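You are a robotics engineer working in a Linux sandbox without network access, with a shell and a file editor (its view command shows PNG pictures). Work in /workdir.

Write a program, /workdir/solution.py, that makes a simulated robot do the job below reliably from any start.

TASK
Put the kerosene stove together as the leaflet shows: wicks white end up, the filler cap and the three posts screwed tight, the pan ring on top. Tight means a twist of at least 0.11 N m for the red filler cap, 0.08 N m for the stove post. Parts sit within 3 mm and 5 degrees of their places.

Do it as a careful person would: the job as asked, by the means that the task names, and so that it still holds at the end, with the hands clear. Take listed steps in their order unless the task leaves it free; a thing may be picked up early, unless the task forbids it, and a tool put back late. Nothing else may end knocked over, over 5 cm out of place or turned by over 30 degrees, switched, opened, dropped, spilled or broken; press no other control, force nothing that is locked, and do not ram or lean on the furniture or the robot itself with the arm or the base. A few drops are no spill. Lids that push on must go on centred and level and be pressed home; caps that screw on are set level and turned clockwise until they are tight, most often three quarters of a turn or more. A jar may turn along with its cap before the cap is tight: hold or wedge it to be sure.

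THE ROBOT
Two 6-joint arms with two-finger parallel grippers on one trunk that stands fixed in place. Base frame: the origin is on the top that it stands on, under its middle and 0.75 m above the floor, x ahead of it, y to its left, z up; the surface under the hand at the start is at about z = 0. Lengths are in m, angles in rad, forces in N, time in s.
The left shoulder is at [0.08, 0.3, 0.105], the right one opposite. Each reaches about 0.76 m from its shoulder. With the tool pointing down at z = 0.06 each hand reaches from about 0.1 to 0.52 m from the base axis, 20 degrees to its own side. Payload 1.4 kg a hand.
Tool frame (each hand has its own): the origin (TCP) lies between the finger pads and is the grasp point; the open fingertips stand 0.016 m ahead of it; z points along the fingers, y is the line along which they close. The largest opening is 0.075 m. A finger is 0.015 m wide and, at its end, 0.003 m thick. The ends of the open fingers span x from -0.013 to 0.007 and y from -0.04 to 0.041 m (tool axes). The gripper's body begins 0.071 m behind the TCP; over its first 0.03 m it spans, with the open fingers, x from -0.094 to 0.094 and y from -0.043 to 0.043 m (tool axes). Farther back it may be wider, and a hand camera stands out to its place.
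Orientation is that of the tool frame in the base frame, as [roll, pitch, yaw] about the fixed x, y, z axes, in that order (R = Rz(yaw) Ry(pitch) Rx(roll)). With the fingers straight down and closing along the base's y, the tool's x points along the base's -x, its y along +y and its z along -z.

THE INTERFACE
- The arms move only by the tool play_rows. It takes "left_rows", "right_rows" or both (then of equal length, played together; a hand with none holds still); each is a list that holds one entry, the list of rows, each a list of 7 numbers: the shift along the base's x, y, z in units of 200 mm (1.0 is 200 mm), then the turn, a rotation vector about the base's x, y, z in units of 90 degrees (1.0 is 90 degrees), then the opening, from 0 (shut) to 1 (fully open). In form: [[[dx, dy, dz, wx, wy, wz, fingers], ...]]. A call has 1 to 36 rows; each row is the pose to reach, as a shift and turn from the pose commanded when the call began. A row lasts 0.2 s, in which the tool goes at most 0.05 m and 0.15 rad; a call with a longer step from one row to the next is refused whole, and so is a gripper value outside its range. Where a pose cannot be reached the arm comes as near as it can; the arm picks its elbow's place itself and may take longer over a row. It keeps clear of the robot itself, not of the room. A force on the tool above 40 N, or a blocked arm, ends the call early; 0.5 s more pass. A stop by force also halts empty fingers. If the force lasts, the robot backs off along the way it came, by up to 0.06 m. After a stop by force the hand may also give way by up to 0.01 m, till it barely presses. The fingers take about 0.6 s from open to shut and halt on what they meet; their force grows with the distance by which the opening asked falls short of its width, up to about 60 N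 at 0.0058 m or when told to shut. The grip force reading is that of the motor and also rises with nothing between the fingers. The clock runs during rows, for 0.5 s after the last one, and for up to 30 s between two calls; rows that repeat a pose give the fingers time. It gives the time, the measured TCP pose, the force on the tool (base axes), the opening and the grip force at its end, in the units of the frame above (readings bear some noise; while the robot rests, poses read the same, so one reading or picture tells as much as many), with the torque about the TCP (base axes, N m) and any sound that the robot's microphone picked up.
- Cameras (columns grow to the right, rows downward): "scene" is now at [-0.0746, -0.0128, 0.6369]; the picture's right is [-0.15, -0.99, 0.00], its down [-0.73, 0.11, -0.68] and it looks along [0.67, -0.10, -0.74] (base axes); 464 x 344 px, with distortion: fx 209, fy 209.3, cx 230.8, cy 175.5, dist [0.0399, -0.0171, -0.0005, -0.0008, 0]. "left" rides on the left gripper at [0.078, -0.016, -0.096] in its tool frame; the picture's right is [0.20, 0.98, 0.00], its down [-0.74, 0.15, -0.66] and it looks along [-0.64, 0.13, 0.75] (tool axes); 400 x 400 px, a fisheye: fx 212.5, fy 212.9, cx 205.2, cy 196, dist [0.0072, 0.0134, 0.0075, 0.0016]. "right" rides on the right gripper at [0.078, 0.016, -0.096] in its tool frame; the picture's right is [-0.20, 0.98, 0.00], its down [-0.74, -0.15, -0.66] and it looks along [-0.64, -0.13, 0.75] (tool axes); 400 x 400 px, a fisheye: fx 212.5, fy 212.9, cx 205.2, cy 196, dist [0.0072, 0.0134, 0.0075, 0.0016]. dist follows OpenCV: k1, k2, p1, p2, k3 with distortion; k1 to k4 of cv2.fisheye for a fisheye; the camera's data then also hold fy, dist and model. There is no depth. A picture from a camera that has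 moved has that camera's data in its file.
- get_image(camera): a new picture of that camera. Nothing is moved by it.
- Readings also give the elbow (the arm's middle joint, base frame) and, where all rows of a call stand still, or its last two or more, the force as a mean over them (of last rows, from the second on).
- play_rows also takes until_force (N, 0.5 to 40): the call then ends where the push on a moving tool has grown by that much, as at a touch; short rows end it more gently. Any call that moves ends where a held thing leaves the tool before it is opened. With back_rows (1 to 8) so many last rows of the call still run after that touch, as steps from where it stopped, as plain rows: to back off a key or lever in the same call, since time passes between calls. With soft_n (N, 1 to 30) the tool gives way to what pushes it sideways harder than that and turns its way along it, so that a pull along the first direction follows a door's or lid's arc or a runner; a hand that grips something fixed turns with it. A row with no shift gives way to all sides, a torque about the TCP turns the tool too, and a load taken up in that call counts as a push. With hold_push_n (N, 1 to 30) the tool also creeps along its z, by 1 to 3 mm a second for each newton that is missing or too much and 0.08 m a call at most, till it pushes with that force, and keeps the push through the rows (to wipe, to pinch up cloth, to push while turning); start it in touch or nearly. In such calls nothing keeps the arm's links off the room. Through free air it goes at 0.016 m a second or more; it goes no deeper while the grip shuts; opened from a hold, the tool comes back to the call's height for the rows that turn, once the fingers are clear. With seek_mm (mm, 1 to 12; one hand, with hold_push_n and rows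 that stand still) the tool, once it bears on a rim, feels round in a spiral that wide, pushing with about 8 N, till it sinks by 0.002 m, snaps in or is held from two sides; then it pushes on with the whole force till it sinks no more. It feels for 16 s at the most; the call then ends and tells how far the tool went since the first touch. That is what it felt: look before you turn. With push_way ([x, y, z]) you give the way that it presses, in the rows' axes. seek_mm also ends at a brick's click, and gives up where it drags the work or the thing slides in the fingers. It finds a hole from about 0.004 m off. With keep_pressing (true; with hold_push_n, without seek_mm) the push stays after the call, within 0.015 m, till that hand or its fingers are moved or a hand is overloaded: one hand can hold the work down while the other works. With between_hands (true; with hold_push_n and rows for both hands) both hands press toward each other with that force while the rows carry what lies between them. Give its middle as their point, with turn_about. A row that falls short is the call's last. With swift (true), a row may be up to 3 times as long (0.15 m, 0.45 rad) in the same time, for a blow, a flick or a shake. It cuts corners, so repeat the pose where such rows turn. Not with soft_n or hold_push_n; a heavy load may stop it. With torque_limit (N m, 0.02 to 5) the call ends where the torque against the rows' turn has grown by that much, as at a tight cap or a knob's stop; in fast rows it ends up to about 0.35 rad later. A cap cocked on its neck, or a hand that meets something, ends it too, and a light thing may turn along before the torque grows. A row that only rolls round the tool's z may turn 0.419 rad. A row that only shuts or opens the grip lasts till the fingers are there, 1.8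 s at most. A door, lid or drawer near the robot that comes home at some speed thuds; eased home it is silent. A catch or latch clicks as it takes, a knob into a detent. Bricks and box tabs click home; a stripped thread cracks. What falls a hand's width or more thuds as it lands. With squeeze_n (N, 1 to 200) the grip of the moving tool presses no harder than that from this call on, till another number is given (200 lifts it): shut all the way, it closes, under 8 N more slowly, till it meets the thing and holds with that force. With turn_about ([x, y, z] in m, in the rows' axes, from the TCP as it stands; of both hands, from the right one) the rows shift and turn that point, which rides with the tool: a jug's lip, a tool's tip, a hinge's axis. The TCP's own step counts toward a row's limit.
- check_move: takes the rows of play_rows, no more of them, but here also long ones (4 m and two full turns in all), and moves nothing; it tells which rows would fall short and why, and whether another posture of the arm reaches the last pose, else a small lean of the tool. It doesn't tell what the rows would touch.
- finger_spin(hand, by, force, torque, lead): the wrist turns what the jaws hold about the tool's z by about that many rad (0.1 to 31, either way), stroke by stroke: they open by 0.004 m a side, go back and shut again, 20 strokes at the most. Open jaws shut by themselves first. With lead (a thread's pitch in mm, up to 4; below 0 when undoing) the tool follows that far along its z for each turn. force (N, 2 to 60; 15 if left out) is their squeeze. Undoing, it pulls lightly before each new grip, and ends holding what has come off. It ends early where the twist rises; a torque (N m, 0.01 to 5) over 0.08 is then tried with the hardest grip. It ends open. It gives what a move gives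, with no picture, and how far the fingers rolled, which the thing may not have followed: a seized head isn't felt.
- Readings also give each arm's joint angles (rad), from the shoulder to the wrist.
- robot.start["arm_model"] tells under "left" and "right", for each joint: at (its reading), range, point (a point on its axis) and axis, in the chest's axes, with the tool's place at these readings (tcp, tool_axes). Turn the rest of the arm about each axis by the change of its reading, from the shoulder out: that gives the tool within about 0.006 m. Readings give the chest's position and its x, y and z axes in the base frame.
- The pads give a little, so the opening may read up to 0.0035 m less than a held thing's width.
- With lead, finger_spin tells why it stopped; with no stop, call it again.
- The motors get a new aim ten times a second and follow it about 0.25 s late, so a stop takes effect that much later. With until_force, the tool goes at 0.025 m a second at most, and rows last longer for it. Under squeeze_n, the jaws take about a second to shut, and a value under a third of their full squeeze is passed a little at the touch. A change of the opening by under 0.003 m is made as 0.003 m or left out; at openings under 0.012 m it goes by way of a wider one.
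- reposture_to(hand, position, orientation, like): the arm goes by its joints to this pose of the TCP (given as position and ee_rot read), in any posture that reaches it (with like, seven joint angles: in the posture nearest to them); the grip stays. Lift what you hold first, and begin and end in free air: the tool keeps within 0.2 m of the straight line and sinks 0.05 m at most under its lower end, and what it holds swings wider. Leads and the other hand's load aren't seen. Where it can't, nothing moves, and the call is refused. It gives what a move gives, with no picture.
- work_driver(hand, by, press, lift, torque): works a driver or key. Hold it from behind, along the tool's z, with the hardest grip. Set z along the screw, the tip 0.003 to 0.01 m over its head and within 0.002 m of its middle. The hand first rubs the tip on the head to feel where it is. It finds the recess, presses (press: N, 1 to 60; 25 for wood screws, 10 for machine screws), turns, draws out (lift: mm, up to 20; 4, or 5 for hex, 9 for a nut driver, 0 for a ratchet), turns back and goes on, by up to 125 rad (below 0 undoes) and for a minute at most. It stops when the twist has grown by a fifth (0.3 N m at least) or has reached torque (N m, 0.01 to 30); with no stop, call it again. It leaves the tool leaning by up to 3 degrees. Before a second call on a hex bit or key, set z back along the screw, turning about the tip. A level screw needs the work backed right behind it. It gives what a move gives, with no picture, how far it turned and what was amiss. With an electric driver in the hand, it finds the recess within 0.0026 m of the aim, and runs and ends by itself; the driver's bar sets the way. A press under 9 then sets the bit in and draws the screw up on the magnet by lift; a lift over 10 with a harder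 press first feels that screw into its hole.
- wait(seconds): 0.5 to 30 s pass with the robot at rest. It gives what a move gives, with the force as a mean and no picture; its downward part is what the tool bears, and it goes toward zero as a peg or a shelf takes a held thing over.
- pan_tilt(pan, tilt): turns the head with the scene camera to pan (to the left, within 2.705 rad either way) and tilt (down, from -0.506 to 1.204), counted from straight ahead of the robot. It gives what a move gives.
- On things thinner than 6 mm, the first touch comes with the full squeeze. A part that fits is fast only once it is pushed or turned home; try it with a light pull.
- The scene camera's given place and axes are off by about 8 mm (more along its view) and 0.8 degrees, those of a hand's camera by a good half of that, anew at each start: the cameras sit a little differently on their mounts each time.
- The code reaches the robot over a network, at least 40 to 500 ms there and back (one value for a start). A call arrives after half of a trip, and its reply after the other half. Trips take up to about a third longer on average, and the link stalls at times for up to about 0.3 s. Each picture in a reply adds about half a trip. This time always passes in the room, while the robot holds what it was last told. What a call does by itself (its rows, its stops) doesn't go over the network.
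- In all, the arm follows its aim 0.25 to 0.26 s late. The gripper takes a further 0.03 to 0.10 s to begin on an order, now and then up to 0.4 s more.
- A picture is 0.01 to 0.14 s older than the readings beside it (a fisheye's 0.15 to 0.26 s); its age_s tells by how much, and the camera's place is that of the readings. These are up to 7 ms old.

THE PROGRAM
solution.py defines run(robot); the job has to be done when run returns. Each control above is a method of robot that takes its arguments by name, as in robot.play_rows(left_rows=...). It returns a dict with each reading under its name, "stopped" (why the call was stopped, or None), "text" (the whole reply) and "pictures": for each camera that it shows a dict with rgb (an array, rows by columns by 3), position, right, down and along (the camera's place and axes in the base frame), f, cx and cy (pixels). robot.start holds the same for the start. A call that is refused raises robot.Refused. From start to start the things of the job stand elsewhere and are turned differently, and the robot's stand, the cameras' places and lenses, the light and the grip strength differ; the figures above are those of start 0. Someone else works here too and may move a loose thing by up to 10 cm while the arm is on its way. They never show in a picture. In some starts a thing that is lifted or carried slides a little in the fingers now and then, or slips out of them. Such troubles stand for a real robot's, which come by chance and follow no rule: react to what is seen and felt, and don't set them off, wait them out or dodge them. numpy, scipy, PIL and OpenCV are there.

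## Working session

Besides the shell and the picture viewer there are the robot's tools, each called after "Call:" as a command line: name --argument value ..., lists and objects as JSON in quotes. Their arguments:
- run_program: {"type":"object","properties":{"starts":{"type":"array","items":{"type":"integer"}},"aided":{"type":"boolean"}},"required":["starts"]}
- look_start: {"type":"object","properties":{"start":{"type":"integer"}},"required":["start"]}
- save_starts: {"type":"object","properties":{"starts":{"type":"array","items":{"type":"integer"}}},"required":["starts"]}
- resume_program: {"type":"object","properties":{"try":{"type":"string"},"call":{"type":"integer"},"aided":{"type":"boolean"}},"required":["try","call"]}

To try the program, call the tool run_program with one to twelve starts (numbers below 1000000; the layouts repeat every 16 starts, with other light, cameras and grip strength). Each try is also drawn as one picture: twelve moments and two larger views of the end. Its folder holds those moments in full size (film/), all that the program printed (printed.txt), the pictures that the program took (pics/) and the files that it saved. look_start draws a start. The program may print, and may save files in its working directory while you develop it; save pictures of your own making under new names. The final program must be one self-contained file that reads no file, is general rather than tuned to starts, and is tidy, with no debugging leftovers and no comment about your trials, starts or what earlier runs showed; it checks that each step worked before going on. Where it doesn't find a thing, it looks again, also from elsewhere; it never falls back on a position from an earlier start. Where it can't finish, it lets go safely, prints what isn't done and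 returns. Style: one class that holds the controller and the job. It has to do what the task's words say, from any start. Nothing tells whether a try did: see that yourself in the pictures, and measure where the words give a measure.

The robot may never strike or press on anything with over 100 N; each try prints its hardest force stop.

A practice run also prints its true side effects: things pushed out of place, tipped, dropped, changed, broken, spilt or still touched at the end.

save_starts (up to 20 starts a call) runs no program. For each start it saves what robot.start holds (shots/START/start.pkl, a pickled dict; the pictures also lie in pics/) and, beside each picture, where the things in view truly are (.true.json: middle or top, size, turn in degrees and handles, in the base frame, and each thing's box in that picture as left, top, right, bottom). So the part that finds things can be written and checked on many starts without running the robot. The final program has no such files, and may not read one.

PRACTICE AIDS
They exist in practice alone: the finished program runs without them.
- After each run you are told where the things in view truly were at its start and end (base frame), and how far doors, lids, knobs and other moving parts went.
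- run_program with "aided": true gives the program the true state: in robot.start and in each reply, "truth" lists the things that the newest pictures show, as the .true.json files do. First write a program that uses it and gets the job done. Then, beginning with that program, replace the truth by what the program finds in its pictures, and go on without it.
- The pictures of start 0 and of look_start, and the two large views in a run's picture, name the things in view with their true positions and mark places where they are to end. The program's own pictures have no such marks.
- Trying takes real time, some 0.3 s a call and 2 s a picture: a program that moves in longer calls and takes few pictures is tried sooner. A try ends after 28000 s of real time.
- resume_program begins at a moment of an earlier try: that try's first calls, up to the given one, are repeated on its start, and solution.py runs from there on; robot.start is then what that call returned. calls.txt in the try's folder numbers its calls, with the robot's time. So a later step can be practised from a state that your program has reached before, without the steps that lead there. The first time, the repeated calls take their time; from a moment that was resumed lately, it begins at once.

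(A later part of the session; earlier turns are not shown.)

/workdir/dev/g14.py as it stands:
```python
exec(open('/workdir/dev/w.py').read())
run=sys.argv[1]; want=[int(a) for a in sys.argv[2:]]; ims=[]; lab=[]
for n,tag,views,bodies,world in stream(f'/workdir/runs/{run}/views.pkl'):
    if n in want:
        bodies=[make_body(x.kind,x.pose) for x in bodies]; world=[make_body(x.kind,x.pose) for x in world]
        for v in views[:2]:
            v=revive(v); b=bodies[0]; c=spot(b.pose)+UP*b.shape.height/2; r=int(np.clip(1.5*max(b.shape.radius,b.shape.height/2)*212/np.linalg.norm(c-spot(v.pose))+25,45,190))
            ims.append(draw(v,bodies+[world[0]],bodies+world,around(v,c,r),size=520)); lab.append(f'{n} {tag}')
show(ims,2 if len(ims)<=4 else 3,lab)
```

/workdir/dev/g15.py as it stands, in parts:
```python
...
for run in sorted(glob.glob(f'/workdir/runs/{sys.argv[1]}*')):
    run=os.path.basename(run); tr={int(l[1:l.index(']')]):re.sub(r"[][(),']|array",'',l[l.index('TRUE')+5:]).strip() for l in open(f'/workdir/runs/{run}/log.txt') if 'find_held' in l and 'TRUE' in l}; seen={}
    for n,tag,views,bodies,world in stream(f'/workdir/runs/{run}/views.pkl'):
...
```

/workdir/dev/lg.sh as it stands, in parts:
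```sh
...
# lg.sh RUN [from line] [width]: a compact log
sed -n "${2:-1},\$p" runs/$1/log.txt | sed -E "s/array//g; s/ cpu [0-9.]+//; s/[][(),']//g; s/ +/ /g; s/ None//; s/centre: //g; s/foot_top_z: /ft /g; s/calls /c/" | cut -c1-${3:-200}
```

Call:
run_program --starts '[16,17,18,19,20,21,22,24,27,28,29,31]' --aided true

```text
start 16: the program ran to its end; ended at 1885 s after 1380 calls; force stops 0; side effects: none; picture: runs/013_start16/film.png
truly, at the start (base frame, m): stove tank middle [0.32, -0.05, 0.064], turned -90.0 degrees; wick tube middle [0.26, 0.12, 0.066], turned -90.0 degrees; wick tube middle [0.26, 0.162, 0.066], turned -90.0 degrees; wick tube middle [0.26, 0.33, 0.066], turned -90.0 degrees; wick tube middle [0.26, 0.204, 0.066], turned -90.0 degrees; wick tube middle [0.26, 0.246, 0.066], turned -90.0 degrees; wide pierced sleeve middle [0.27, -0.405, 0.052], turned 0.0 degrees; wick tube middle [0.26, 0.288, 0.066], turned -90.0 degrees; narrow pierced sleeve middle [0.255, -0.295, 0.052], turned 0.0 degrees; black pan ring middle [0.44, -0.325, 0.02], turned -90.0 degrees; heat shield middle [0.383, 0.27, 0.056], turned 2.0 degrees; flame spreader middle [0.23, -0.215, 0.022], turned 0.0 degrees; red filler cap middle [0.365, 0.135, 0.017], turned 0.0 degrees; stove post middle [0.487, 0.03, 0.085], turned -90.0 degrees; stove post middle [0.487, -0.05, 0.085], turned -90.0 degrees; stove post middle [0.487, -0.13, 0.085], turned -90.0 degrees
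truly, at the end (base frame, m): stove tank middle [0.322, -0.05, 0.064], turned -91.0 degrees; wick tube middle [0.351, 0.101, 0.014], turned -91.0 degrees; wick tube middle [0.359, -0.051, 0.099], turned -105.0 degrees; wick tube middle [0.321, 0.336, 0.014], turned -90.0 degrees; wick tube middle [0.34, -0.081, 0.099], turned -134.0 degrees; wick tube middle [0.26, 0.246, 0.066], turned -90.0 degrees; wide pierced sleeve middle [0.27, -0.405, 0.052], turned 0.0 degrees; wick tube middle [0.26, 0.288, 0.066], turned -90.0 degrees; narrow pierced sleeve middle [0.255, -0.295, 0.052], turned 0.0 degrees; black pan ring middle [0.44, -0.325, 0.02], turned -90.0 degrees; heat shield middle [0.383, 0.27, 0.056], turned 2.0 degrees; flame spreader middle [0.23, -0.215, 0.022], turned 0.0 degrees; red filler cap middle [0.225, -0.049, 0.077], turned -33.0 degrees; stove post middle [0.487, 0.03, 0.085], turned -90.0 degrees; stove post middle [0.487, -0.05, 0.085], turned -90.0 degrees; stove post middle [0.487, -0.13, 0.085], turned -90.0 degrees
the wick isn't at its site
the wick isn't at its site
the wick won't go on
the wick won't go on
the wick won't go on
the wick isn't where it was
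the wick won't go on
the wick won't go on
Stopped: the wick can't be fitted. Not fitted: wick, wick, wick, wick, wick, narrow sleeve, wide sleeve, flame spreader, post, post, post, heat shield, pan ring
calls 1380 pics 277 real 4409 cpu 98 MB 322

start 17: the program ran to its end; ended at 1459 s after 631 calls; force stops 0; side effects: none; picture: runs/013_start17/film.png
truly, at the start (base frame, m): stove tank middle [0.32, 0.0, 0.064], turned -90.0 degrees; wick tube middle [0.26, 0.17, 0.066], turned -90.0 degrees; wick tube middle [0.26, 0.212, 0.066], turned -90.0 degrees; wick tube middle [0.26, 0.38, 0.066], turned -90.0 degrees; wick tube middle [0.26, 0.254, 0.066], turned -90.0 degrees; wick tube middle [0.26, 0.296, 0.066], turned -90.0 degrees; wide pierced sleeve middle [0.27, -0.355, 0.052], turned 0.0 degrees; wick tube middle [0.26, 0.338, 0.066], turned -90.0 degrees; narrow pierced sleeve middle [0.255, -0.245, 0.052], turned 0.0 degrees; black pan ring middle [0.44, -0.275, 0.02], turned -90.0 degrees; heat shield middle [0.385, 0.32, 0.056], turned 0.0 degrees; flame spreader middle [0.23, -0.165, 0.022], turned 0.0 degrees; red filler cap middle [0.365, 0.185, 0.017], turned 0.0 degrees; stove post middle [0.487, 0.08, 0.085], turned -90.0 degrees; stove post middle [0.487, 0.0, 0.085], turned -90.0 degrees; stove post middle [0.487, -0.08, 0.085], turned -90.0 degrees
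truly, at the end (base frame, m): stove tank middle [0.317, 0.0, 0.064], turned -94.0 degrees; wide pierced sleeve middle [0.316, 0.0, 0.152], turned 73.0 degrees; narrow pierced sleeve middle [0.318, 0.0, 0.152], turned 47.0 degrees; black pan ring middle [0.317, 0.001, 0.222], turned -94.0 degrees; heat shield middle [0.317, 0.0, 0.156], turned -55.0 degrees; flame spreader middle [0.319, 0.0, 0.2], turned 16.0 degrees; red filler cap middle [0.22, 0.006, 0.077], turned -24.0 degrees; stove post middle [0.277, 0.08, 0.149], turned -75.0 degrees; stove post middle [0.267, -0.075, 0.149], turned -103.0 degrees; stove post middle [0.407, -0.006, 0.149], turned -143.0 degrees; kerosene stove board middle [0.465, 0.0, 0.029], turned -90.0 degrees
The stove is assembled.
calls 631 pics 187 real 3271 cpu 96 MB 322

start 18: the program ran to its end; ended at 2371 s after 1407 calls; force stops 0; side effects: none; picture: runs/013_start18/film.png
truly, at the start (base frame, m): stove tank middle [0.32, 0.0, 0.064], turned -90.0 degrees; wick tube middle [0.26, 0.17, 0.066], turned -90.0 degrees; wick tube middle [0.26, 0.212, 0.066], turned -90.0 degrees; wick tube middle [0.26, 0.38, 0.066], turned -90.0 degrees; wick tube middle [0.26, 0.254, 0.066], turned -90.0 degrees; wick tube middle [0.26, 0.296, 0.066], turned -90.0 degrees; wide pierced sleeve middle [0.27, -0.355, 0.052], turned 0.0 degrees; wick tube middle [0.26, 0.338, 0.066], turned -90.0 degrees; narrow pierced sleeve middle [0.255, -0.245, 0.052], turned 0.0 degrees; black pan ring middle [0.44, -0.275, 0.02], turned -90.0 degrees; heat shield middle [0.385, 0.32, 0.056], turned 0.0 degrees; flame spreader middle [0.23, -0.165, 0.022], turned 0.0 degrees; red filler cap middle [0.365, 0.185, 0.017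], turned 0.0 degrees; stove post middle [0.487, 0.08, 0.085], turned -90.0 degrees; stove post middle [0.487, 0.0, 0.085], turned -90.0 degrees; stove post middle [0.487, -0.08, 0.085], turned -90.0 degrees
truly, at the end (base frame, m): stove tank middle [0.316, 0.002, 0.064], turned -90.0 degrees; wick tube middle [0.297, -0.029, 0.099], turned -105.0 degrees; wick tube middle [0.353, 0.002, 0.099], turned -81.0 degrees; wick tube middle [0.348, 0.383, 0.014], turned -65.0 degrees; wick tube middle [0.335, -0.029, 0.099], turned -140.0 degrees; wick tube middle [0.259, 0.297, 0.066], turned -90.0 degrees; wide pierced sleeve middle [0.269, -0.354, 0.052], turned 0.0 degrees; wick tube middle [0.309, 0.29, 0.014], turned 163.0 degrees; narrow pierced sleeve middle [0.254, -0.244, 0.052], turned 0.0 degrees; black pan ring middle [0.439, -0.274, 0.02], turned -90.0 degrees; heat shield middle [0.385, 0.321, 0.056], turned 0.0 degrees; flame spreader middle [0.229, -0.164, 0.022], turned 0.0 degrees; red filler cap middle [0.219, 0.003, 0.077], turned -18.0 degrees; stove post middle [0.486, 0.081, 0.085], turned -90.0 degrees; stove post middle [0.486, 0.001, 0.085], turned -90.0 degrees; stove post middle [0.486, -0.079, 0.085], turned -90.0 degrees
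the wick isn't at its site
the wick isn't at its site
the wick won't go on
the wick isn't where it was
the wick won't go on
the wick won't go on
the wick won't go on
the wick won't go on
Stopped: the wick can't be fitted. Not fitted: wick, wick, wick, wick, narrow sleeve, wide sleeve, flame spreader, post, post, post, heat shield, pan ring
calls 1407 pics 290 real 5314 cpu 104 MB 321

start 19: the program ran to its end; ended at 1791 s after 743 calls; force stops 0; side effects: none; picture: runs/013_start19/film.png
truly, at the start (base frame, m): stove tank middle [0.32, 0.0, 0.064], turned -90.0 degrees; wick tube middle [0.26, 0.17, 0.066], turned -90.0 degrees; wick tube middle [0.26, 0.212, 0.066], turned -90.0 degrees; wick tube middle [0.26, 0.38, 0.066], turned -90.0 degrees; wick tube middle [0.26, 0.254, 0.066], turned -90.0 degrees; wick tube middle [0.26, 0.296, 0.066], turned -90.0 degrees; wide pierced sleeve middle [0.27, -0.355, 0.052], turned 0.0 degrees; wick tube middle [0.26, 0.338, 0.066], turned -90.0 degrees; narrow pierced sleeve middle [0.255, -0.245, 0.052], turned 0.0 degrees; black pan ring middle [0.44, -0.275, 0.02], turned -90.0 degrees; heat shield middle [0.385, 0.32, 0.056], turned 0.0 degrees; flame spreader middle [0.23, -0.165, 0.022], turned 0.0 degrees; red filler cap middle [0.365, 0.185, 0.017], turned 0.0 degrees; stove post middle [0.487, 0.08, 0.085], turned -90.0 degrees; stove post middle [0.487, 0.0, 0.085], turned -90.0 degrees; stove post middle [0.487, -0.08, 0.085], turned -90.0 degrees
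truly, at the end (base frame, m): stove tank middle [0.319, -0.001, 0.064], turned -90.0 degrees; wick tube middle [0.333, -0.171, 0.014], turned -143.0 degrees; wide pierced sleeve middle [0.32, 0.0, 0.152], turned 74.0 degrees; narrow pierced sleeve middle [0.32, 0.0, 0.152], turned 49.0 degrees; black pan ring middle [0.32, 0.0, 0.222], turned -89.0 degrees; heat shield middle [0.319, 0.0, 0.156], turned -48.0 degrees; flame spreader middle [0.32, -0.001, 0.2], turned 30.0 degrees; red filler cap middle [0.222, -0.001, 0.077], turned -18.0 degrees; stove post middle [0.409, 0.0, 0.149], turned -70.0 degrees; stove post middle [0.275, -0.079, 0.149], turned -78.0 degrees; stove post middle [0.274, 0.077, 0.149], turned -88.0 degrees; kerosene stove board middle [0.465, 0.0, 0.029], turned -90.0 degrees
the post won't go on
the stove isn't where it was
The stove is assembled.
calls 743 pics 221 real 3863 cpu 112 MB 322

start 20: the program ran to its end; ended at 1417 s after 716 calls; force stops 0; side effects: none; picture: runs/013_start20/film.png
truly, at the start (base frame, m): stove tank middle [0.32, -0.05, 0.064], turned -90.0 degrees; wick tube middle [0.26, 0.12, 0.066], turned -90.0 degrees; wick tube middle [0.26, 0.162, 0.066], turned -90.0 degrees; wick tube middle [0.26, 0.33, 0.066], turned -90.0 degrees; wick tube middle [0.26, 0.204, 0.066], turned -90.0 degrees; wick tube middle [0.26, 0.246, 0.066], turned -90.0 degrees; wide pierced sleeve middle [0.27, -0.405, 0.052], turned 0.0 degrees; wick tube middle [0.26, 0.288, 0.066], turned -90.0 degrees; narrow pierced sleeve middle [0.255, -0.295, 0.052], turned 0.0 degrees; black pan ring middle [0.44, -0.325, 0.02], turned -90.0 degrees; heat shield middle [0.381, 0.269, 0.056], turned 4.0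 degrees; flame spreader middle [0.23, -0.215, 0.022], turned 0.0 degrees; red filler cap middle [0.365, 0.135, 0.017], turned 0.0 degrees; stove post middle [0.487, 0.03, 0.085], turned -90.0 degrees; stove post middle [0.487, -0.05, 0.085], turned -90.0 degrees; stove post middle [0.487, -0.13, 0.085], turned -90.0 degrees
truly, at the end (base frame, m): stove tank middle [0.317, -0.045, 0.064], turned -91.0 degrees; wick tube middle [0.298, -0.074, 0.099], turned -136.0 degrees; wick tube middle [0.354, -0.045, 0.099], turned -80.0 degrees; wick tube middle [0.334, -0.076, 0.099], turned -132.0 degrees; wick tube middle [0.26, 0.247, 0.066], turned -90.0 degrees; wide pierced sleeve middle [0.269, -0.404, 0.052], turned 0.0 degrees; wick tube middle [0.316, 0.31, 0.014], turned -61.0 degrees; narrow pierced sleeve middle [0.254, -0.294, 0.052], turned 0.0 degrees; black pan ring middle [0.439, -0.324, 0.02], turned -90.0 degrees; heat shield middle [0.38, 0.27, 0.056], turned 4.0 degrees; flame spreader middle [0.229, -0.214, 0.022], turned 0.0 degrees; red filler cap middle [0.22, -0.042, 0.078], turned -16.0 degrees; stove post middle [0.487, 0.031, 0.085], turned -90.0 degrees; stove post middle [0.486, -0.049, 0.085], turned -90.0 degrees; stove post middle [0.486, -0.129, 0.085], turned -90.0 degrees; kerosene stove board middle [0.464, -0.049, 0.029], turned -90.0 degrees
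the wick isn't at its site
the wick isn't at its site
the wick won't go on
the wick isn't where it was
the wick won't go on
the wick isn't where it was
the left hand missed the wick
the wick isn't where it was
Stopped: the wick can't be fitted. Not fitted: wick, wick, wick, wick, narrow sleeve, wide sleeve, flame spreader, post, post, post, heat shield, pan ring
calls 716 pics 168 real 3109 cpu 73 MB 322

start 21: the program ran to its end; ended at 1812 s after 809 calls; force stops 0; side effects: none; picture: runs/013_start21/film.png
truly, at the start (base frame, m): stove tank middle [0.32, 0.0, 0.064], turned -90.0 degrees; wick tube middle [0.26, 0.17, 0.066], turned -90.0 degrees; wick tube middle [0.26, 0.212, 0.066], turned -90.0 degrees; wick tube middle [0.26, 0.38, 0.066], turned -90.0 degrees; wick tube middle [0.26, 0.254, 0.066], turned -90.0 degrees; wick tube middle [0.26, 0.296, 0.066], turned -90.0 degrees; wide pierced sleeve middle [0.27, -0.355, 0.052], turned 0.0 degrees; wick tube middle [0.26, 0.338, 0.066], turned -90.0 degrees; narrow pierced sleeve middle [0.255, -0.245, 0.052], turned 0.0 degrees; black pan ring middle [0.44, -0.275, 0.02], turned -90.0 degrees; heat shield middle [0.385, 0.32, 0.056], turned 0.0 degrees; flame spreader middle [0.23, -0.165, 0.022], turned 0.0 degrees; red filler cap middle [0.365, 0.185, 0.017], turned 0.0 degrees; stove post middle [0.487, 0.08, 0.085], turned -90.0 degrees; stove post middle [0.487, 0.0, 0.085], turned -90.0 degrees; stove post middle [0.487, -0.08, 0.085], turned -90.0 degrees
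truly, at the end (base frame, m): stove tank middle [0.321, 0.001, 0.064], turned -91.0 degrees; wide pierced sleeve middle [0.322, 0.003, 0.152], turned 66.0 degrees; narrow pierced sleeve middle [0.321, 0.001, 0.152], turned 49.0 degrees; black pan ring middle [0.322, 0.003, 0.222], turned -91.0 degrees; heat shield middle [0.321, 0.002, 0.156], turned -50.0 degrees; flame spreader middle [0.322, 0.001, 0.2], turned 19.0 degrees; red filler cap middle [0.224, 0.004, 0.077], turned -19.0 degrees; stove post middle [0.411, -0.001, 0.149], turned -73.0 degrees; stove post middle [0.278, 0.08, 0.149], turned -82.0 degrees; stove post middle [0.274, -0.075, 0.149], turned -100.0 degrees; kerosene stove board middle [0.465, 0.0, 0.029], turned -90.0 degrees
the post has left its thread
the stove isn't where it was
the stove isn't where it was
the stove isn't where it was
The stove is assembled.
calls 809 pics 242 real 3905 cpu 132 MB 321

start 22: the program ran to its end; ended at 1457 s after 929 calls; force stops 0; side effects: none; picture: runs/013_start22/film.png
truly, at the start (base frame, m): stove tank middle [0.32, 0.0, 0.064], turned -90.0 degrees; wick tube middle [0.26, 0.17, 0.066], turned -90.0 degrees; wick tube middle [0.26, 0.212, 0.066], turned -90.0 degrees; wick tube middle [0.26, 0.38, 0.066], turned -90.0 degrees; wick tube middle [0.26, 0.254, 0.066], turned -90.0 degrees; wick tube middle [0.26, 0.296, 0.066], turned -90.0 degrees; wide pierced sleeve middle [0.27, -0.355, 0.052], turned 0.0 degrees; wick tube middle [0.26, 0.338, 0.066], turned -90.0 degrees; narrow pierced sleeve middle [0.255, -0.245, 0.052], turned 0.0 degrees; black pan ring middle [0.44, -0.275, 0.02], turned -90.0 degrees; heat shield middle [0.385, 0.32, 0.056],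 turned 0.0 degrees; flame spreader middle [0.23, -0.165, 0.022], turned 0.0 degrees; red filler cap middle [0.365, 0.185, 0.017], turned 0.0 degrees; stove post middle [0.487, 0.08, 0.085], turned -90.0 degrees; stove post middle [0.487, 0.0, 0.085], turned -90.0 degrees; stove post middle [0.487, -0.08, 0.085], turned -90.0 degrees
truly, at the end (base frame, m): stove tank middle [0.317, 0.003, 0.064], turned -90.0 degrees; wick tube middle [0.298, -0.029, 0.099], turned -165.0 degrees; wick tube middle [0.354, 0.004, 0.099], turned -81.0 degrees; wick tube middle [0.336, -0.028, 0.099], turned -169.0 degrees; wick tube middle [0.282, 0.0, 0.114], turned -179.0 degrees; wick tube middle [0.336, 0.035, 0.099], turned 137.0 degrees; wide pierced sleeve middle [0.269, -0.354, 0.052], turned 0.0 degrees; wick tube middle [0.305, 0.369, 0.014], turned 164.0 degrees; narrow pierced sleeve middle [0.254, -0.244, 0.052], turned 0.0 degrees; black pan ring middle [0.439, -0.274, 0.02], turned -90.0 degrees; heat shield middle [0.385, 0.321, 0.056], turned 0.0 degrees; flame spreader middle [0.229, -0.164, 0.022], turned 0.0 degrees; red filler cap middle [0.22, 0.003, 0.077], turned -17.0 degrees; stove post middle [0.486, 0.081, 0.085], turned -90.0 degrees; stove post middle [0.486, 0.001, 0.085], turned -90.0 degrees; stove post middle [0.486, -0.079, 0.085], turned -94.0 degrees
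the wick isn't at its site
the wick isn't at its site
the wick won't go on
the wick isn't where it was
the left hand missed the wick
the wick isn't where it was
the wick won't go on
the right hand missed the wick
the wick isn't where it was
the wick isn't where it was
the wick isn't at its site
the wick isn't at its site
the right hand missed the wick
the wick isn't where it was
the wick isn't where it was
Stopped: the wick can't be fitted. Not fitted: wick, wick, wick, narrow sleeve, wide sleeve, flame spreader, post, post, post, heat shield, pan ring
calls 929 pics 246 real 3404 cpu 89 MB 322

start 24: the program ran to its end; ended at 773 s after 359 calls; force stops 0; side effects: none; picture: runs/013_start24/film.png
truly, at the start (base frame, m): stove tank middle [0.32, -0.05, 0.064], turned -90.0 degrees; wick tube middle [0.26, 0.12, 0.066], turned -90.0 degrees; wick tube middle [0.26, 0.162, 0.066], turned -90.0 degrees; wick tube middle [0.26, 0.33, 0.066], turned -90.0 degrees; wick tube middle [0.26, 0.204, 0.066], turned -90.0 degrees; wick tube middle [0.26, 0.246, 0.066], turned -90.0 degrees; wide pierced sleeve middle [0.27, -0.405, 0.052], turned 0.0 degrees; wick tube middle [0.26, 0.288, 0.066], turned -90.0 degrees; narrow pierced sleeve middle [0.255, -0.295, 0.052], turned 0.0 degrees; black pan ring middle [0.44, -0.325, 0.02], turned -90.0 degrees; heat shield middle [0.384, 0.27, 0.056], turned 0.0 degrees; flame spreader middle [0.23, -0.215, 0.022], turned 0.0 degrees; red filler cap middle [0.365, 0.135, 0.017], turned 0.0 degrees; stove post middle [0.487, 0.03, 0.085], turned -90.0 degrees; stove post middle [0.487, -0.05, 0.085], turned -90.0 degrees; stove post middle [0.487, -0.13, 0.085], turned -90.0 degrees
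truly, at the end (base frame, m): stove tank middle [0.319, -0.049, 0.064], turned -91.0 degrees; wick tube middle [0.337, -0.08, 0.099], turned -110.0 degrees; wick tube middle [0.301, -0.08, 0.099], turned -149.0 degrees; wick tube middle [0.338, -0.017, 0.099], turned 161.0 degrees; wick tube middle [0.356, -0.049, 0.099], turned -82.0 degrees; wick tube middle [0.301, -0.018, 0.099], turned -133.0 degrees; wide pierced sleeve middle [0.27, -0.405, 0.052], turned 0.0 degrees; wick tube middle [0.283, -0.049, 0.099], turned -110.0 degrees; narrow pierced sleeve middle [0.255, -0.295, 0.052], turned 0.0 degrees; black pan ring middle [0.44, -0.325, 0.02], turned -90.0 degrees; heat shield middle [0.384, 0.27, 0.056], turned 0.0 degrees; flame spreader middle [0.23, -0.215, 0.022], turned 0.0 degrees; red filler cap middle [0.222, -0.048, 0.077], turned -30.0 degrees; stove post middle [0.487, 0.03, 0.085], turned -90.0 degrees; stove post middle [0.487, -0.05, 0.085], turned -90.0 degrees; stove post middle [0.487, -0.13, 0.085], turned -90.0 degrees
the wick isn't home
the wick isn't where it was
the wick isn't at its site
the right hand missed the wick
the right hand missed the wick
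the right hand missed the wick
the right hand missed the wick
the right hand missed the wick
Stopped: the wick can't be fitted. Not fitted: wick, narrow sleeve, wide sleeve, flame spreader, post, post, post, heat shield, pan ring
calls 359 pics 131 real 1657 cpu 62 MB 322

start 27: the program ran to its end; ended at 1739 s after 630 calls; force stops 0; side effects: none; picture: runs/013_start27/film.png
truly, at the start (base frame, m): stove tank middle [0.27, 0.0, 0.064], turned -90.0 degrees; wick tube middle [0.21, 0.17, 0.066], turned -90.0 degrees; wick tube middle [0.21, 0.212, 0.066], turned -90.0 degrees; wick tube middle [0.21, 0.254, 0.066], turned -90.0 degrees; wick tube middle [0.21, 0.296, 0.066], turned -90.0 degrees; wide pierced sleeve middle [0.22, -0.355, 0.052], turned 0.0 degrees; wick tube middle [0.21, 0.338, 0.066], turned -90.0 degrees; narrow pierced sleeve middle [0.205, -0.245, 0.052], turned 0.0 degrees; black pan ring middle [0.39, -0.275, 0.02], turned -90.0 degrees; heat shield middle [0.335, 0.32, 0.056], turned 0.0 degrees; flame spreader middle [0.18, -0.165, 0.022], turned 0.0 degrees; red filler cap middle [0.315, 0.185, 0.017], turned 0.0 degrees; stove post middle [0.437, 0.08, 0.085], turned -90.0 degrees; stove post middle [0.437, 0.0, 0.085], turned -90.0 degrees; stove post middle [0.437, -0.08, 0.085], turned -90.0 degrees; kerosene stove board middle [0.415, 0.0, 0.029], turned -90.0 degrees
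truly, at the end (base frame, m): stove tank middle [0.276, 0.006, 0.064], turned -90.0 degrees; wide pierced sleeve middle [0.276, 0.005, 0.152], turned 85.0 degrees; narrow pierced sleeve middle [0.277, 0.006, 0.152], turned 37.0 degrees; black pan ring middle [0.276, 0.005, 0.222], turned -90.0 degrees; heat shield middle [0.276, 0.006, 0.156], turned -37.0 degrees; flame spreader middle [0.277, 0.006, 0.2], turned 31.0 degrees; red filler cap middle [0.179, 0.006, 0.077], turned -46.0 degrees; stove post middle [0.366, 0.005, 0.149], turned -81.0 degrees; stove post middle [0.232, 0.084, 0.149], turned -93.0 degrees; stove post middle [0.231, -0.072, 0.149], turned -97.0 degrees; kerosene stove board middle [0.415, 0.0, 0.029], turned -90.0 degrees; kerosene stove leaflet middle [0.596, -0.006, 0.142], turned -90.0 degrees
the right hand missed the narrow sleeve
the post has left its thread
the post has left its thread
the heat shield slipped out of the left hand
The stove is assembled.
calls 630 pics 189 real 3660 cpu 105 MB 322

start 28: the program ran to its end; ended at 1647 s after 738 calls; force stops 0; side effects: none; picture: runs/013_start28/film.png
truly, at the start (base frame, m): stove tank middle [0.32, 0.05, 0.064], turned -90.0 degrees; wick tube middle [0.26, 0.22, 0.066], turned -90.0 degrees; wick tube middle [0.26, 0.262, 0.066], turned -90.0 degrees; wick tube middle [0.26, 0.43, 0.066], turned -90.0 degrees; wick tube middle [0.26, 0.304, 0.066], turned -90.0 degrees; wick tube middle [0.26, 0.346, 0.066], turned -90.0 degrees; wide pierced sleeve middle [0.27, -0.305, 0.052], turned 0.0 degrees; wick tube middle [0.26, 0.388, 0.066], turned -90.0 degrees; narrow pierced sleeve middle [0.255, -0.195, 0.052], turned 0.0 degrees; black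 pan ring middle [0.44, -0.225, 0.02], turned -90.0 degrees; heat shield middle [0.385, 0.37, 0.056], turned 0.0 degrees; flame spreader middle [0.23, -0.115, 0.022], turned 0.0 degrees; red filler cap middle [0.365, 0.235, 0.017], turned 0.0 degrees; stove post middle [0.487, 0.13, 0.085], turned -90.0 degrees; stove post middle [0.487, 0.05, 0.085], turned -90.0 degrees; stove post middle [0.487, -0.03, 0.085], turned -90.0 degrees
truly, at the end (base frame, m): stove tank middle [0.321, 0.053, 0.064], turned -90.0 degrees; wide pierced sleeve middle [0.32, 0.053, 0.152], turned 63.0 degrees; narrow pierced sleeve middle [0.322, 0.053, 0.152], turned 31.0 degrees; black pan ring middle [0.322, 0.055, 0.222], turned -90.0 degrees; heat shield middle [0.321, 0.054, 0.156], turned -49.0 degrees; flame spreader middle [0.321, 0.054, 0.2], turned 0.0 degrees; red filler cap middle [0.224, 0.054, 0.077], turned -12.0 degrees; stove post middle [0.411, 0.053, 0.149], turned -62.0 degrees; stove post middle [0.276, 0.131, 0.149], turned -72.0 degrees; stove post middle [0.276, -0.024, 0.149], turned -100.0 degrees; kerosene stove board middle [0.465, 0.05, 0.029], turned -90.0 degrees; kerosene stove leaflet middle [0.646, 0.044, 0.142], turned -90.0 degrees
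the stove isn't where it was
The stove is assembled.
calls 738 pics 204 real 3634 cpu 112 MB 322

start 29: the program ran to its end; ended at 2079 s after 1404 calls; force stops 0; side effects: none; picture: runs/013_start29/film.png
truly, at the start (base frame, m): stove tank middle [0.32, 0.0, 0.064], turned -90.0 degrees; wick tube middle [0.26, 0.17, 0.066], turned -90.0 degrees; wick tube middle [0.26, 0.212, 0.066], turned -90.0 degrees; wick tube middle [0.26, 0.38, 0.066], turned -90.0 degrees; wick tube middle [0.26, 0.254, 0.066], turned -90.0 degrees; wick tube middle [0.26, 0.296, 0.066], turned -90.0 degrees; wide pierced sleeve middle [0.27, -0.355, 0.052], turned 0.0 degrees; wick tube middle [0.26, 0.338, 0.066], turned -90.0 degrees; narrow pierced sleeve middle [0.255, -0.245, 0.052], turned 0.0 degrees; black pan ring middle [0.44, -0.275, 0.02], turned -90.0 degrees; heat shield middle [0.385, 0.32, 0.056], turned 0.0 degrees; flame spreader middle [0.23, -0.165, 0.022], turned 0.0 degrees; red filler cap middle [0.365, 0.185, 0.017], turned 0.0 degrees; stove post middle [0.487, 0.08, 0.085], turned -90.0 degrees; stove post middle [0.487, 0.0, 0.085], turned -90.0 degrees; stove post middle [0.487, -0.08, 0.085], turned -90.0 degrees
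truly, at the end (base frame, m): stove tank middle [0.321, -0.005, 0.064], turned -90.0 degrees; wick tube middle [0.34, -0.036, 0.099], turned -131.0 degrees; wick tube middle [0.357, -0.006, 0.099], turned -89.0 degrees; wick tube middle [0.259, 0.379, 0.066], turned -91.0 degrees; wick tube middle [0.304, -0.038, 0.099], turned 172.0 degrees; wick tube middle [0.26, 0.296, 0.066], turned -90.0 degrees; wide pierced sleeve middle [0.27, -0.355, 0.052], turned 0.0 degrees; wick tube middle [0.306, 0.367, 0.014], turned 125.0 degrees; narrow pierced sleeve middle [0.255, -0.245, 0.052], turned 0.0 degrees; black pan ring middle [0.44, -0.275, 0.02], turned -90.0 degrees; heat shield middle [0.385, 0.32, 0.056], turned 0.0 degrees; flame spreader middle [0.23, -0.165, 0.022], turned 0.0 degrees; red filler cap middle [0.224, -0.006, 0.077], turned -18.0 degrees; stove post middle [0.487, 0.08, 0.085], turned -90.0 degrees; stove post middle [0.487, 0.0, 0.085], turned -90.0 degrees; stove post middle [0.487, -0.08, 0.085], turned -90.0 degrees
the wick isn't at its site
the wick isn't at its site
the wick won't go on
the wick won't go on
the wick won't go on
the wick isn't where it was
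the wick won't go on
the wick won't go on
Stopped: the wick can't be fitted. Not fitted: wick, wick, wick, wick, narrow sleeve, wide sleeve, flame spreader, post, post, post, heat shield, pan ring
calls 1404 pics 286 real 4743 cpu 102 MB 322

start 31: the program ran to its end; ended at 883 s after 385 calls; force stops 0; side effects: none; picture: runs/013_start31/film.png
truly, at the start (base frame, m): stove tank middle [0.27, 0.0, 0.064], turned -90.0 degrees; wick tube middle [0.21, 0.17, 0.066], turned -90.0 degrees; wick tube middle [0.21, 0.212, 0.066], turned -90.0 degrees; wick tube middle [0.21, 0.254, 0.066], turned -90.0 degrees; wick tube middle [0.21, 0.296, 0.066], turned -90.0 degrees; wide pierced sleeve middle [0.22, -0.355, 0.052], turned 0.0 degrees; wick tube middle [0.21, 0.338, 0.066], turned -90.0 degrees; narrow pierced sleeve middle [0.205, -0.245, 0.052], turned 0.0 degrees; black pan ring middle [0.39, -0.275, 0.02], turned -90.0 degrees; heat shield middle [0.334, 0.32, 0.056], turned 0.0 degrees; flame spreader middle [0.18, -0.165, 0.022], turned 0.0 degrees; red filler cap middle [0.315, 0.185, 0.017], turned 0.0 degrees; stove post middle [0.437, 0.08, 0.085], turned -90.0 degrees; stove post middle [0.437, 0.0, 0.085], turned -90.0 degrees; stove post middle [0.437, -0.08, 0.085], turned -90.0 degrees; kerosene stove board middle [0.415, 0.0, 0.029], turned -90.0 degrees
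truly, at the end (base frame, m): stove tank middle [0.272, 0.001, 0.064], turned -90.0 degrees; wick tube middle [0.291, 0.033, 0.099], turned 109.0 degrees; wick tube middle [0.254, -0.03, 0.099], turned 148.0 degrees; wick tube middle [0.235, 0.001, 0.099], turned -131.0 degrees; wide pierced sleeve middle [0.272, 0.001, 0.152], turned 85.0 degrees; wick tube middle [0.254, 0.033, 0.099], turned 168.0 degrees; narrow pierced sleeve middle [0.272, 0.001, 0.152], turned 70.0 degrees; black pan ring middle [0.389, -0.276, 0.02], turned -90.0 degrees; heat shield middle [0.334, 0.32, 0.056], turned 0.0 degrees; flame spreader middle [0.272, 0.002, 0.2], turned 40.0 degrees; red filler cap middle [0.175, 0.002, 0.077], turned -34.0 degrees; stove post middle [0.362, 0.0, 0.149], turned -80.0 degrees; stove post middle [0.437, 0.0, 0.085], turned -90.0 degrees; stove post middle [0.455, -0.161, 0.016], turned -57.0 degrees; kerosene stove board middle [0.415, 0.0, 0.029], turned -90.0 degrees; kerosene stove leaflet middle [0.596, -0.006, 0.142], turned -90.0 degrees
the left hand was stopped on its way
Stopped: row 1 steps farther than a row can; nothing moved. Not fitted: post, post, heat shield, pan ring
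row 1 steps farther than a row can; nothing moved
row 1 steps farther than a row can; nothing moved
row 1 steps farther than a row can; nothing moved
calls 381 pics 141 real 2019 cpu 73 MB 322
```

```bash
cd /workdir && for s in 16 17 18 19 20 21 22 24 27 28 29 31; do echo -n "$s: "; grep -a "SEAT" runs/013_start$s/log.txt | sed -E 's/.*SEAT (...).*cert ([-0-9.]+).*/\1\2/' | tr '\n' ' '; echo; done; for s in 16 18 19 20 22 24 29; do echo "== $s"; grep -a "SEAT wick" runs/013_start$s/log.txt | sed -E "s/array//g; s/[][(),']//g; s/ +/ /g" | awk '{for(i=1;i<=NF;i++) if($i=="cert" && $(i+1)<0.4) print}' | cut -c1-170 | head -3; done
```

```text
16: cap0.75 wic0.38 wic0.30 wic0.11 
17: cap0.75 wic0.41 wic0.33 wic0.40 wic0.33 wic0.40 wic0.36 nar0.65 wid0.61 spr0.67 pos0.67 pos0.67 pos0.70 shi0.65 rin0.60 
18: cap0.77 wic0.38 wic0.43 wic0.28 wic0.26 
19: cap0.76 wic0.33 wic0.34 wic0.33 wic0.32 wic0.39 wic0.33 nar0.60 wid0.60 spr0.70 pos0.64 pos0.61 pos0.63 shi0.66 rin0.58 
20: cap0.76 wic0.50 wic0.42 wic0.29 wic0.28 
21: cap0.74 wic0.43 wic0.37 wic0.35 wic0.32 wic0.40 wic0.32 nar0.61 wid0.66 spr0.62 pos0.61 pos0.66 pos0.67 shi0.63 rin0.58 
22: cap0.76 wic0.43 wic0.35 wic0.26 wic0.23 wic0.42 wic0.27 wic0.15 
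24: cap0.77 wic0.44 wic0.41 wic0.36 wic0.30 wic0.44 wic0.34 wic0.25 
27: cap0.74 wic0.34 wic0.41 wic0.43 wic0.33 wic0.37 wic0.38 nar0.66 wid0.55 spr0.62 pos0.55 pos0.55 pos0.62 shi0.65 rin0.57 
28: cap0.76 wic0.41 wic0.39 wic0.42 wic0.34 wic0.39 wic0.38 nar0.57 wid0.63 spr0.66 pos0.60 pos0.68 pos0.61 shi0.57 rin0.54 
29: cap0.74 wic0.44 wic0.36 wic0.30 wic0.24 
31: cap0.76 wic0.40 wic0.44 wic0.45 wic0.41 wic0.41 wic0.44 nar0.67 wid0.66 spr0.69 pos0.58 
== 16
121 SEAT wick reg 429/544 335/466 cert 0.38 0.4 0.4 -0.7 -0.1 0.2 -0. TRUE 18. -31. 60 tilt 0 yaw -134.0 tank 0.32 -0.049 -91.0 mine 318.8 -51.4 -1.7 t 339.4 
147 SEAT wick reg 418/546 279/477 cert 0.30 0.2 0.4 -0.2 -0.1 0.1 0. TRUE 36. 1. 60 tilt 0 yaw -82.0 tank 0.32 -0.049 -91.0 mine 318.8 -51.4 -1.7 t 378.1 
155 SEAT wick reg 181/259 270/353 cert 0.11 0.3 0.4 -0.5 -0.1 0.1 -0. TRUE 36. 1. 60 tilt 0 yaw -82.0 tank 0.32 -0.049 -91.0 mine 319.4 -50.2 -1.5 t 390.6 
== 18
113 SEAT wick reg 499/602 349/471 cert 0.38 0.5 0.6 -0.5 -0.1 0.1 0. TRUE 19. -30. 60 tilt 0 yaw -140.0 tank 0.319 0. -90.0 mine 306.2 -12.5 -0.7 t 345.6 
173 SEAT wick reg 499/574 330/439 cert 0.28 0.7 -0.1 -0.2 0.1 0.3 0. TRUE -17. -31. 60 tilt 0 yaw -162.0 tank 0.319 0. -90.0 mine 307.1 -12.6 -0.7 t 452.9 
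181 SEAT wick reg 238/293 199/271 cert 0.26 0.3 0.4 -0.2 -0.1 0.2 -0. TRUE -17. -31. 60 tilt 0 yaw -162.0 tank 0.319 0. -90.0 mine 306.6 -12. -0.9 t 467.7 
== 19
142 SEAT wick reg 541/608 378/468 cert 0.33 -0.8 1.1 -19.7 -0.2 -0.4 0. TRUE 13. -171. -2 tilt 90 yaw -143.0 tank 0.32 0. -90.0 mine 325.3 6. -0.9 t 374.3 
171 SEAT wick reg 488/594 345/483 cert 0.34 0.3 0.3 0.2 -0.2 0.1 0. TRUE 37. 0. 60 tilt 0 yaw -79.0 tank 0.32 0. -90.0 mine 326.4 5.8 -0.8 t 419.4 
201 SEAT wick reg 498/573 378/450 cert 0.33 0.3 0.2 -0.4 0. 0.1 -0. TRUE -18. -32. 60 tilt 0 yaw -151.0 tank 0.32 0. -90.0 mine 325.1 6. -0.8 t 466.5 
== 20
171 SEAT wick reg 493/569 347/414 cert 0.29 0.7 0. -0.5 0.1 0.2 -0. TRUE -18. -31. 60 tilt 0 yaw -140.0 tank 0.319 -0.048 -91.0 mine 326.9 -46.8 -1.4 t 492.0 
179 SEAT wick reg 207/272 308/347 cert 0.28 0.5 0.6 -0.6 -0.2 0.2 -0. TRUE -18. -31. 60 tilt 0 yaw -140.0 tank 0.319 -0.048 -91.0 mine 326.2 -46.9 -1.5 t 506.8 
== 22
147 SEAT wick reg 517/611 237/467 cert 0.35 -0.6 0.4 1.1 -0.3 -0.3 -0. TRUE 37. 1. 60 tilt 0 yaw -80.0 tank 0.32 -0.001 -89.0 mine 331.1 0.3 -0.1 t 367.6 
177 SEAT wick reg 497/562 303/418 cert 0.26 0.6 0.2 0.1 -0.1 0.2 -0. TRUE -17. -32. 60 tilt 0 yaw -150.0 tank 0.32 -0.001 -89.0 mine 331.1 0.3 -0.1 t 410.8 
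185 SEAT wick reg 273/329 204/294 cert 0.23 0.6 0.4 -0.2 -0.1 0.2 0. TRUE -17. -32. 60 tilt 0 yaw -150.0 tank 0.32 -0.001 -89.0 mine 329.6 -0.1 -0.1 t 423.0 
== 24
176 SEAT wick reg 503/579 360/441 cert 0.36 0.1 0.6 -0.1 -0.1 0. 0. TRUE -18. -30. 60 tilt 0 yaw -149.0 tank 0.319 -0.049 -91.0 mine 313.6 -34.2 0.1 t 435.4 
201 SEAT wick reg 457/558 363/478 cert 0.30 -0.2 0.4 -0.5 -0. -0.1 -0. TRUE 19. 32. 60 tilt 0 yaw 161.0 tank 0.319 -0.049 -91.0 mine 312.2 -32.8 0.1 t 477.4 
279 SEAT wick reg 469/542 364/467 cert 0.34 -5.3 4.7 13.1 -3.5 -2.4 0.1 TRUE -18. 31. 60 tilt 0 yaw -133.0 tank 0.319 -0.049 -91.0 mine 313.9 -33.1 0.6 t 596.7 
== 29
149 SEAT wick reg 440/579 337/457 cert 0.36 -0.1 -0.4 0.2 0.2 -0.1 0. TRUE 36. -2. 60 tilt 0 yaw -91.0 tank 0.319 0.002 -91.0 mine 322.3 -14.8 -1.8 t 390.6 
174 SEAT wick reg 479/573 353/423 cert 0.30 0.6 0.2 -0.7 0. 0.1 0. TRUE -19. -31. 60 tilt 0 yaw 179.0 tank 0.319 0.002 -91.0 mine 322.3 -14.8 -1.8 t 434.5 
182 SEAT wick reg 199/273 259/310 cert 0.24 0.4 0.7 -0.5 -0.2 0.1 -0. TRUE -19. -31. 60 tilt 0 yaw 179.0 tank 0.319 0.002 -91.0 mine 320.7 -14.4 -1.8 t 447.3 
```

```bash
cd /workdir && cat > dev/seg.sh <<'EOF'
#!/bin/sh
# seg.sh RUN FROMCALL TOCALL [width]: the log between two calls
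awk -v a=$2 -v b=$3 '{n=substr($1,2)+0; if(n>=a && n<=b) print}' /workdir/runs/$1/log.txt | sed -E "s/array//g; s/ cpu [0-9.]+//; s/[][(),']//g; s/ +/ /g; s/ None//; s/calls /c/" | cut -c1-${4:-170}
EOF
chmod +x dev/seg.sh; dev/seg.sh 013_start19 92 143; echo; dev/seg.sh 013_start31 372 400 220
```

```text
93 SEAT cap reg 365/483 236/277 cert 0.76 0.7 0.2 0.1 0.4 -0.3 0. TRUE -97. 0. 60 tilt 0 yaw -19.0 tank 0.32 0. -90.0 mine 326.2 7. -0.7 t 296.3 
93 checkpoint step1
93 === PICK wick left score 1.84 pitch 25 az 20 -60 sweep 0 -58.8 380.7 27. t 296.3
94 travel c1 left 0.5 2. -3. t 303.5
96 glide c1 left True 0.4 2.6 2.2 0.9 -0.1 1.3
97 settle c1 -0.6 1.4 -2.5 -0.4 1.5 3.9
98 set_fingers c1 left gap 0.0086 33.3
98 picked cert 0.43 -56. 380.4 27.3 0. 0. 20.7 gap 0.0086 TRUE -60. 381. 27 tilt 1 
99 lift c1 left 0.045 z 0.131
100 travel c1 right -0.4 -1.1 4.3 t 316.5
102 travel c1 left 2.4 3.6 -0.1 t 322.3
104 glide c1 left True 3.1 2.2 -3.6 0.8 -0.1 1.3
106 find_held c2 reg 515/586 515/588 340/445 18 22 14 22 at 26.7 -31.7 105.7 1.1 0.5 -58.5 pinch -6.2 -0.8 45.6 TRUE 22. -28. 108 tilt 1 
107 glide c1 left True 2.3 2.6 -3. 0.7 0. 1.3
109 settle c2 0. 0.3 -0.3 -0.6 0.9 4. 
111 find_held c2 reg 520/585 344/443 20 24 13 22 at 18.6 -32.3 103.1 -1.4 -0.4 -56. pinch -7.9 -1. 48.3 TRUE 13. -25. 108 tilt 2 
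113 settle c2 0.2 -0.3 1.1 -1.3 0.9 5.4
115 glide c1 left True 0.3 -0.6 16.8 -1.8 -1.1 1.3
117 find_held c2 reg 484/576 343/442 13 16 9 16 at 19.9 -34.5 95.1 -1.3 -2.3 -58.7 pinch -8.5 -1. 48.3 TRUE 13. -26. 100 tilt 2 
118 glide c1 left True 0.6 -0.6 3.1 -0.7 -0.3 0.9
120 find_held c2 reg 521/590 357/450 21 24 12 23 at 18.5 -32.5 113.4 -0.6 -0.7 -59.1 pinch -6.9 -0.7 48.7 TRUE 13. -26. 119 tilt 1 
124 settle c4 -0.6 -0.5 -0.4 0.4 1.2 2.1
126 glide c1 left True -1.1 -0.2 16.9 -1.7 -1. 1.3
128 find_held c2 reg 493/576 337/441 11 14 13 16 at 19.4 -33.7 94.6 -1.3 -2.2 -58.8 pinch -8.1 -1.4 48.7 TRUE 12. -26. 100 tilt 2 
129 glide c1 left True -0. 0.8 1.4 -0.4 0.1 1.1
131 find_held c2 reg 515/590 347/447 21 23 16 25 at 18.3 -32.2 111.8 -0.5 -0. -58.8 pinch -7.8 -0.9 49.2 TRUE 13. -26. 118 tilt 1 
134 settle c3 -0.1 -0.5 1. 0.4 1.9 3.3
136 glide c1 left True -0.2 -0.9 16.2 -1.7 -0.9 1.2
138 find_held c2 reg 504/585 335/446 12 14 11 15 at 18.8 -33.7 94. -0.9 -1.8 -58.7 pinch -7.9 -1.2 49.2 TRUE 12. -27. 100 tilt 1 
138 put c39 t 369.4
139 !! play_rows {heard: thud}
139 set_fingers c1 left gap 0.0176 0.1
140 lift c1 left 0.04 z 0.195
142 SEAT wick reg 541/608 378/468 cert 0.33 -0.8 1.1 -19.7 -0.2 -0.4 0. TRUE 13. -171. -2 tilt 90 yaw -143.0 tank 0.32 0. -90.0 mine 325.3 6. -0.9 t 374.3 
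142 checkpoint step2
142 === PICK wick left score 1.82 pitch 30 az -20 -10 sweep 0 -59.3 212.3 27. t 374.3
143 travel c1 left -1.2 -1. 1.7 t 380.1

372 lift c1 right 0.037 z 0.241
373 travel c1 left 26.7 -10.8 4.3 t 859.8
374 travel c1 right 0.5 -0.3 2.3 t 865.6
376 find_stove c4 269.1 -1.2 9. 0. -0. 0.9 reg UNSURE5/8 184/198
376 PRINT Stopped: row 1 steps farther than a row can; nothing moved. Not fitted: post post heat shield pan ring
376 PRINT row 1 steps farther than a row can; nothing moved
376 PRINT row 1 steps farther than a row can; nothing moved
376 PRINT row 1 steps farther than a row can; nothing moved
377 travel c1 right 1.6 -2.5 -2.5 t 871.7
378 glide c1 right True 5.4 2.7 9.8 1.2 -1.6 0. 
379 set_fingers c1 right gap 0.0403 0.0
380 lift c1 right 0.04 z 0.184
381 travel c1 right -1.1 1.8 0.8 t 882.5
381 PRINT c381 pics 141 real 2019 MB 322
```

```bash
cd /workdir && python3 dev/g14.py 013_start19 106 111 117; dev/seg.sh 013_start31 355 373 220 | grep -v stroke
```

```text
356 travel c1 right -0.2 -2.3 -3.3 t 832.4
358 glide c1 right True -0.7 -1.5 -1.2 -0.4 0.4 -0.1
360 find_held c2 reg 136/147 138/146 199/276 159 185 131 147 at -50.1 75.1 87.5 -0.2 0.4 62.6 pinch -3.1 1.2 127.4 TRUE -49. 76. 87 tilt 1 
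361 glide c1 right True -0.5 -0.4 -0.9 -0.3 0.4 0. 
362 settle c1 0.5 0.1 -0. -0.2 -0. 0.4
364 find_held c2 reg 135/149 193/270 152 186 135 152 at -43.9 78.7 87.1 0.7 -1.4 60.6 pinch -3.9 1.3 127.9 TRUE -44. 77. 87 tilt 1 
365 settle c1 -0.2 -0.4 -0.8 -0.2 0.2 0.2
367 glide c1 right True -0.2 0.7 3. 0.1 0. 0.3
369 find_held c2 reg 147/155 181/253 156 182 146 164 at -43.4 80.1 68. -0.3 -0.4 60.6 pinch -7.1 1.7 128.8 TRUE -44. 78. 69 tilt 0 
369 put c16 t 848.1
370 !! play_rows {left hand out of reach approached as far as the arm can: "row 10 row 10: the arm cant take that pose from this posture; short by 0.03 m and 0.07 rad"}
371 PRINT the left hand was stopped on its way
372 lift c1 right 0.037 z 0.241
373 travel c1 left 26.7 -10.8 4.3 t 859.8
```

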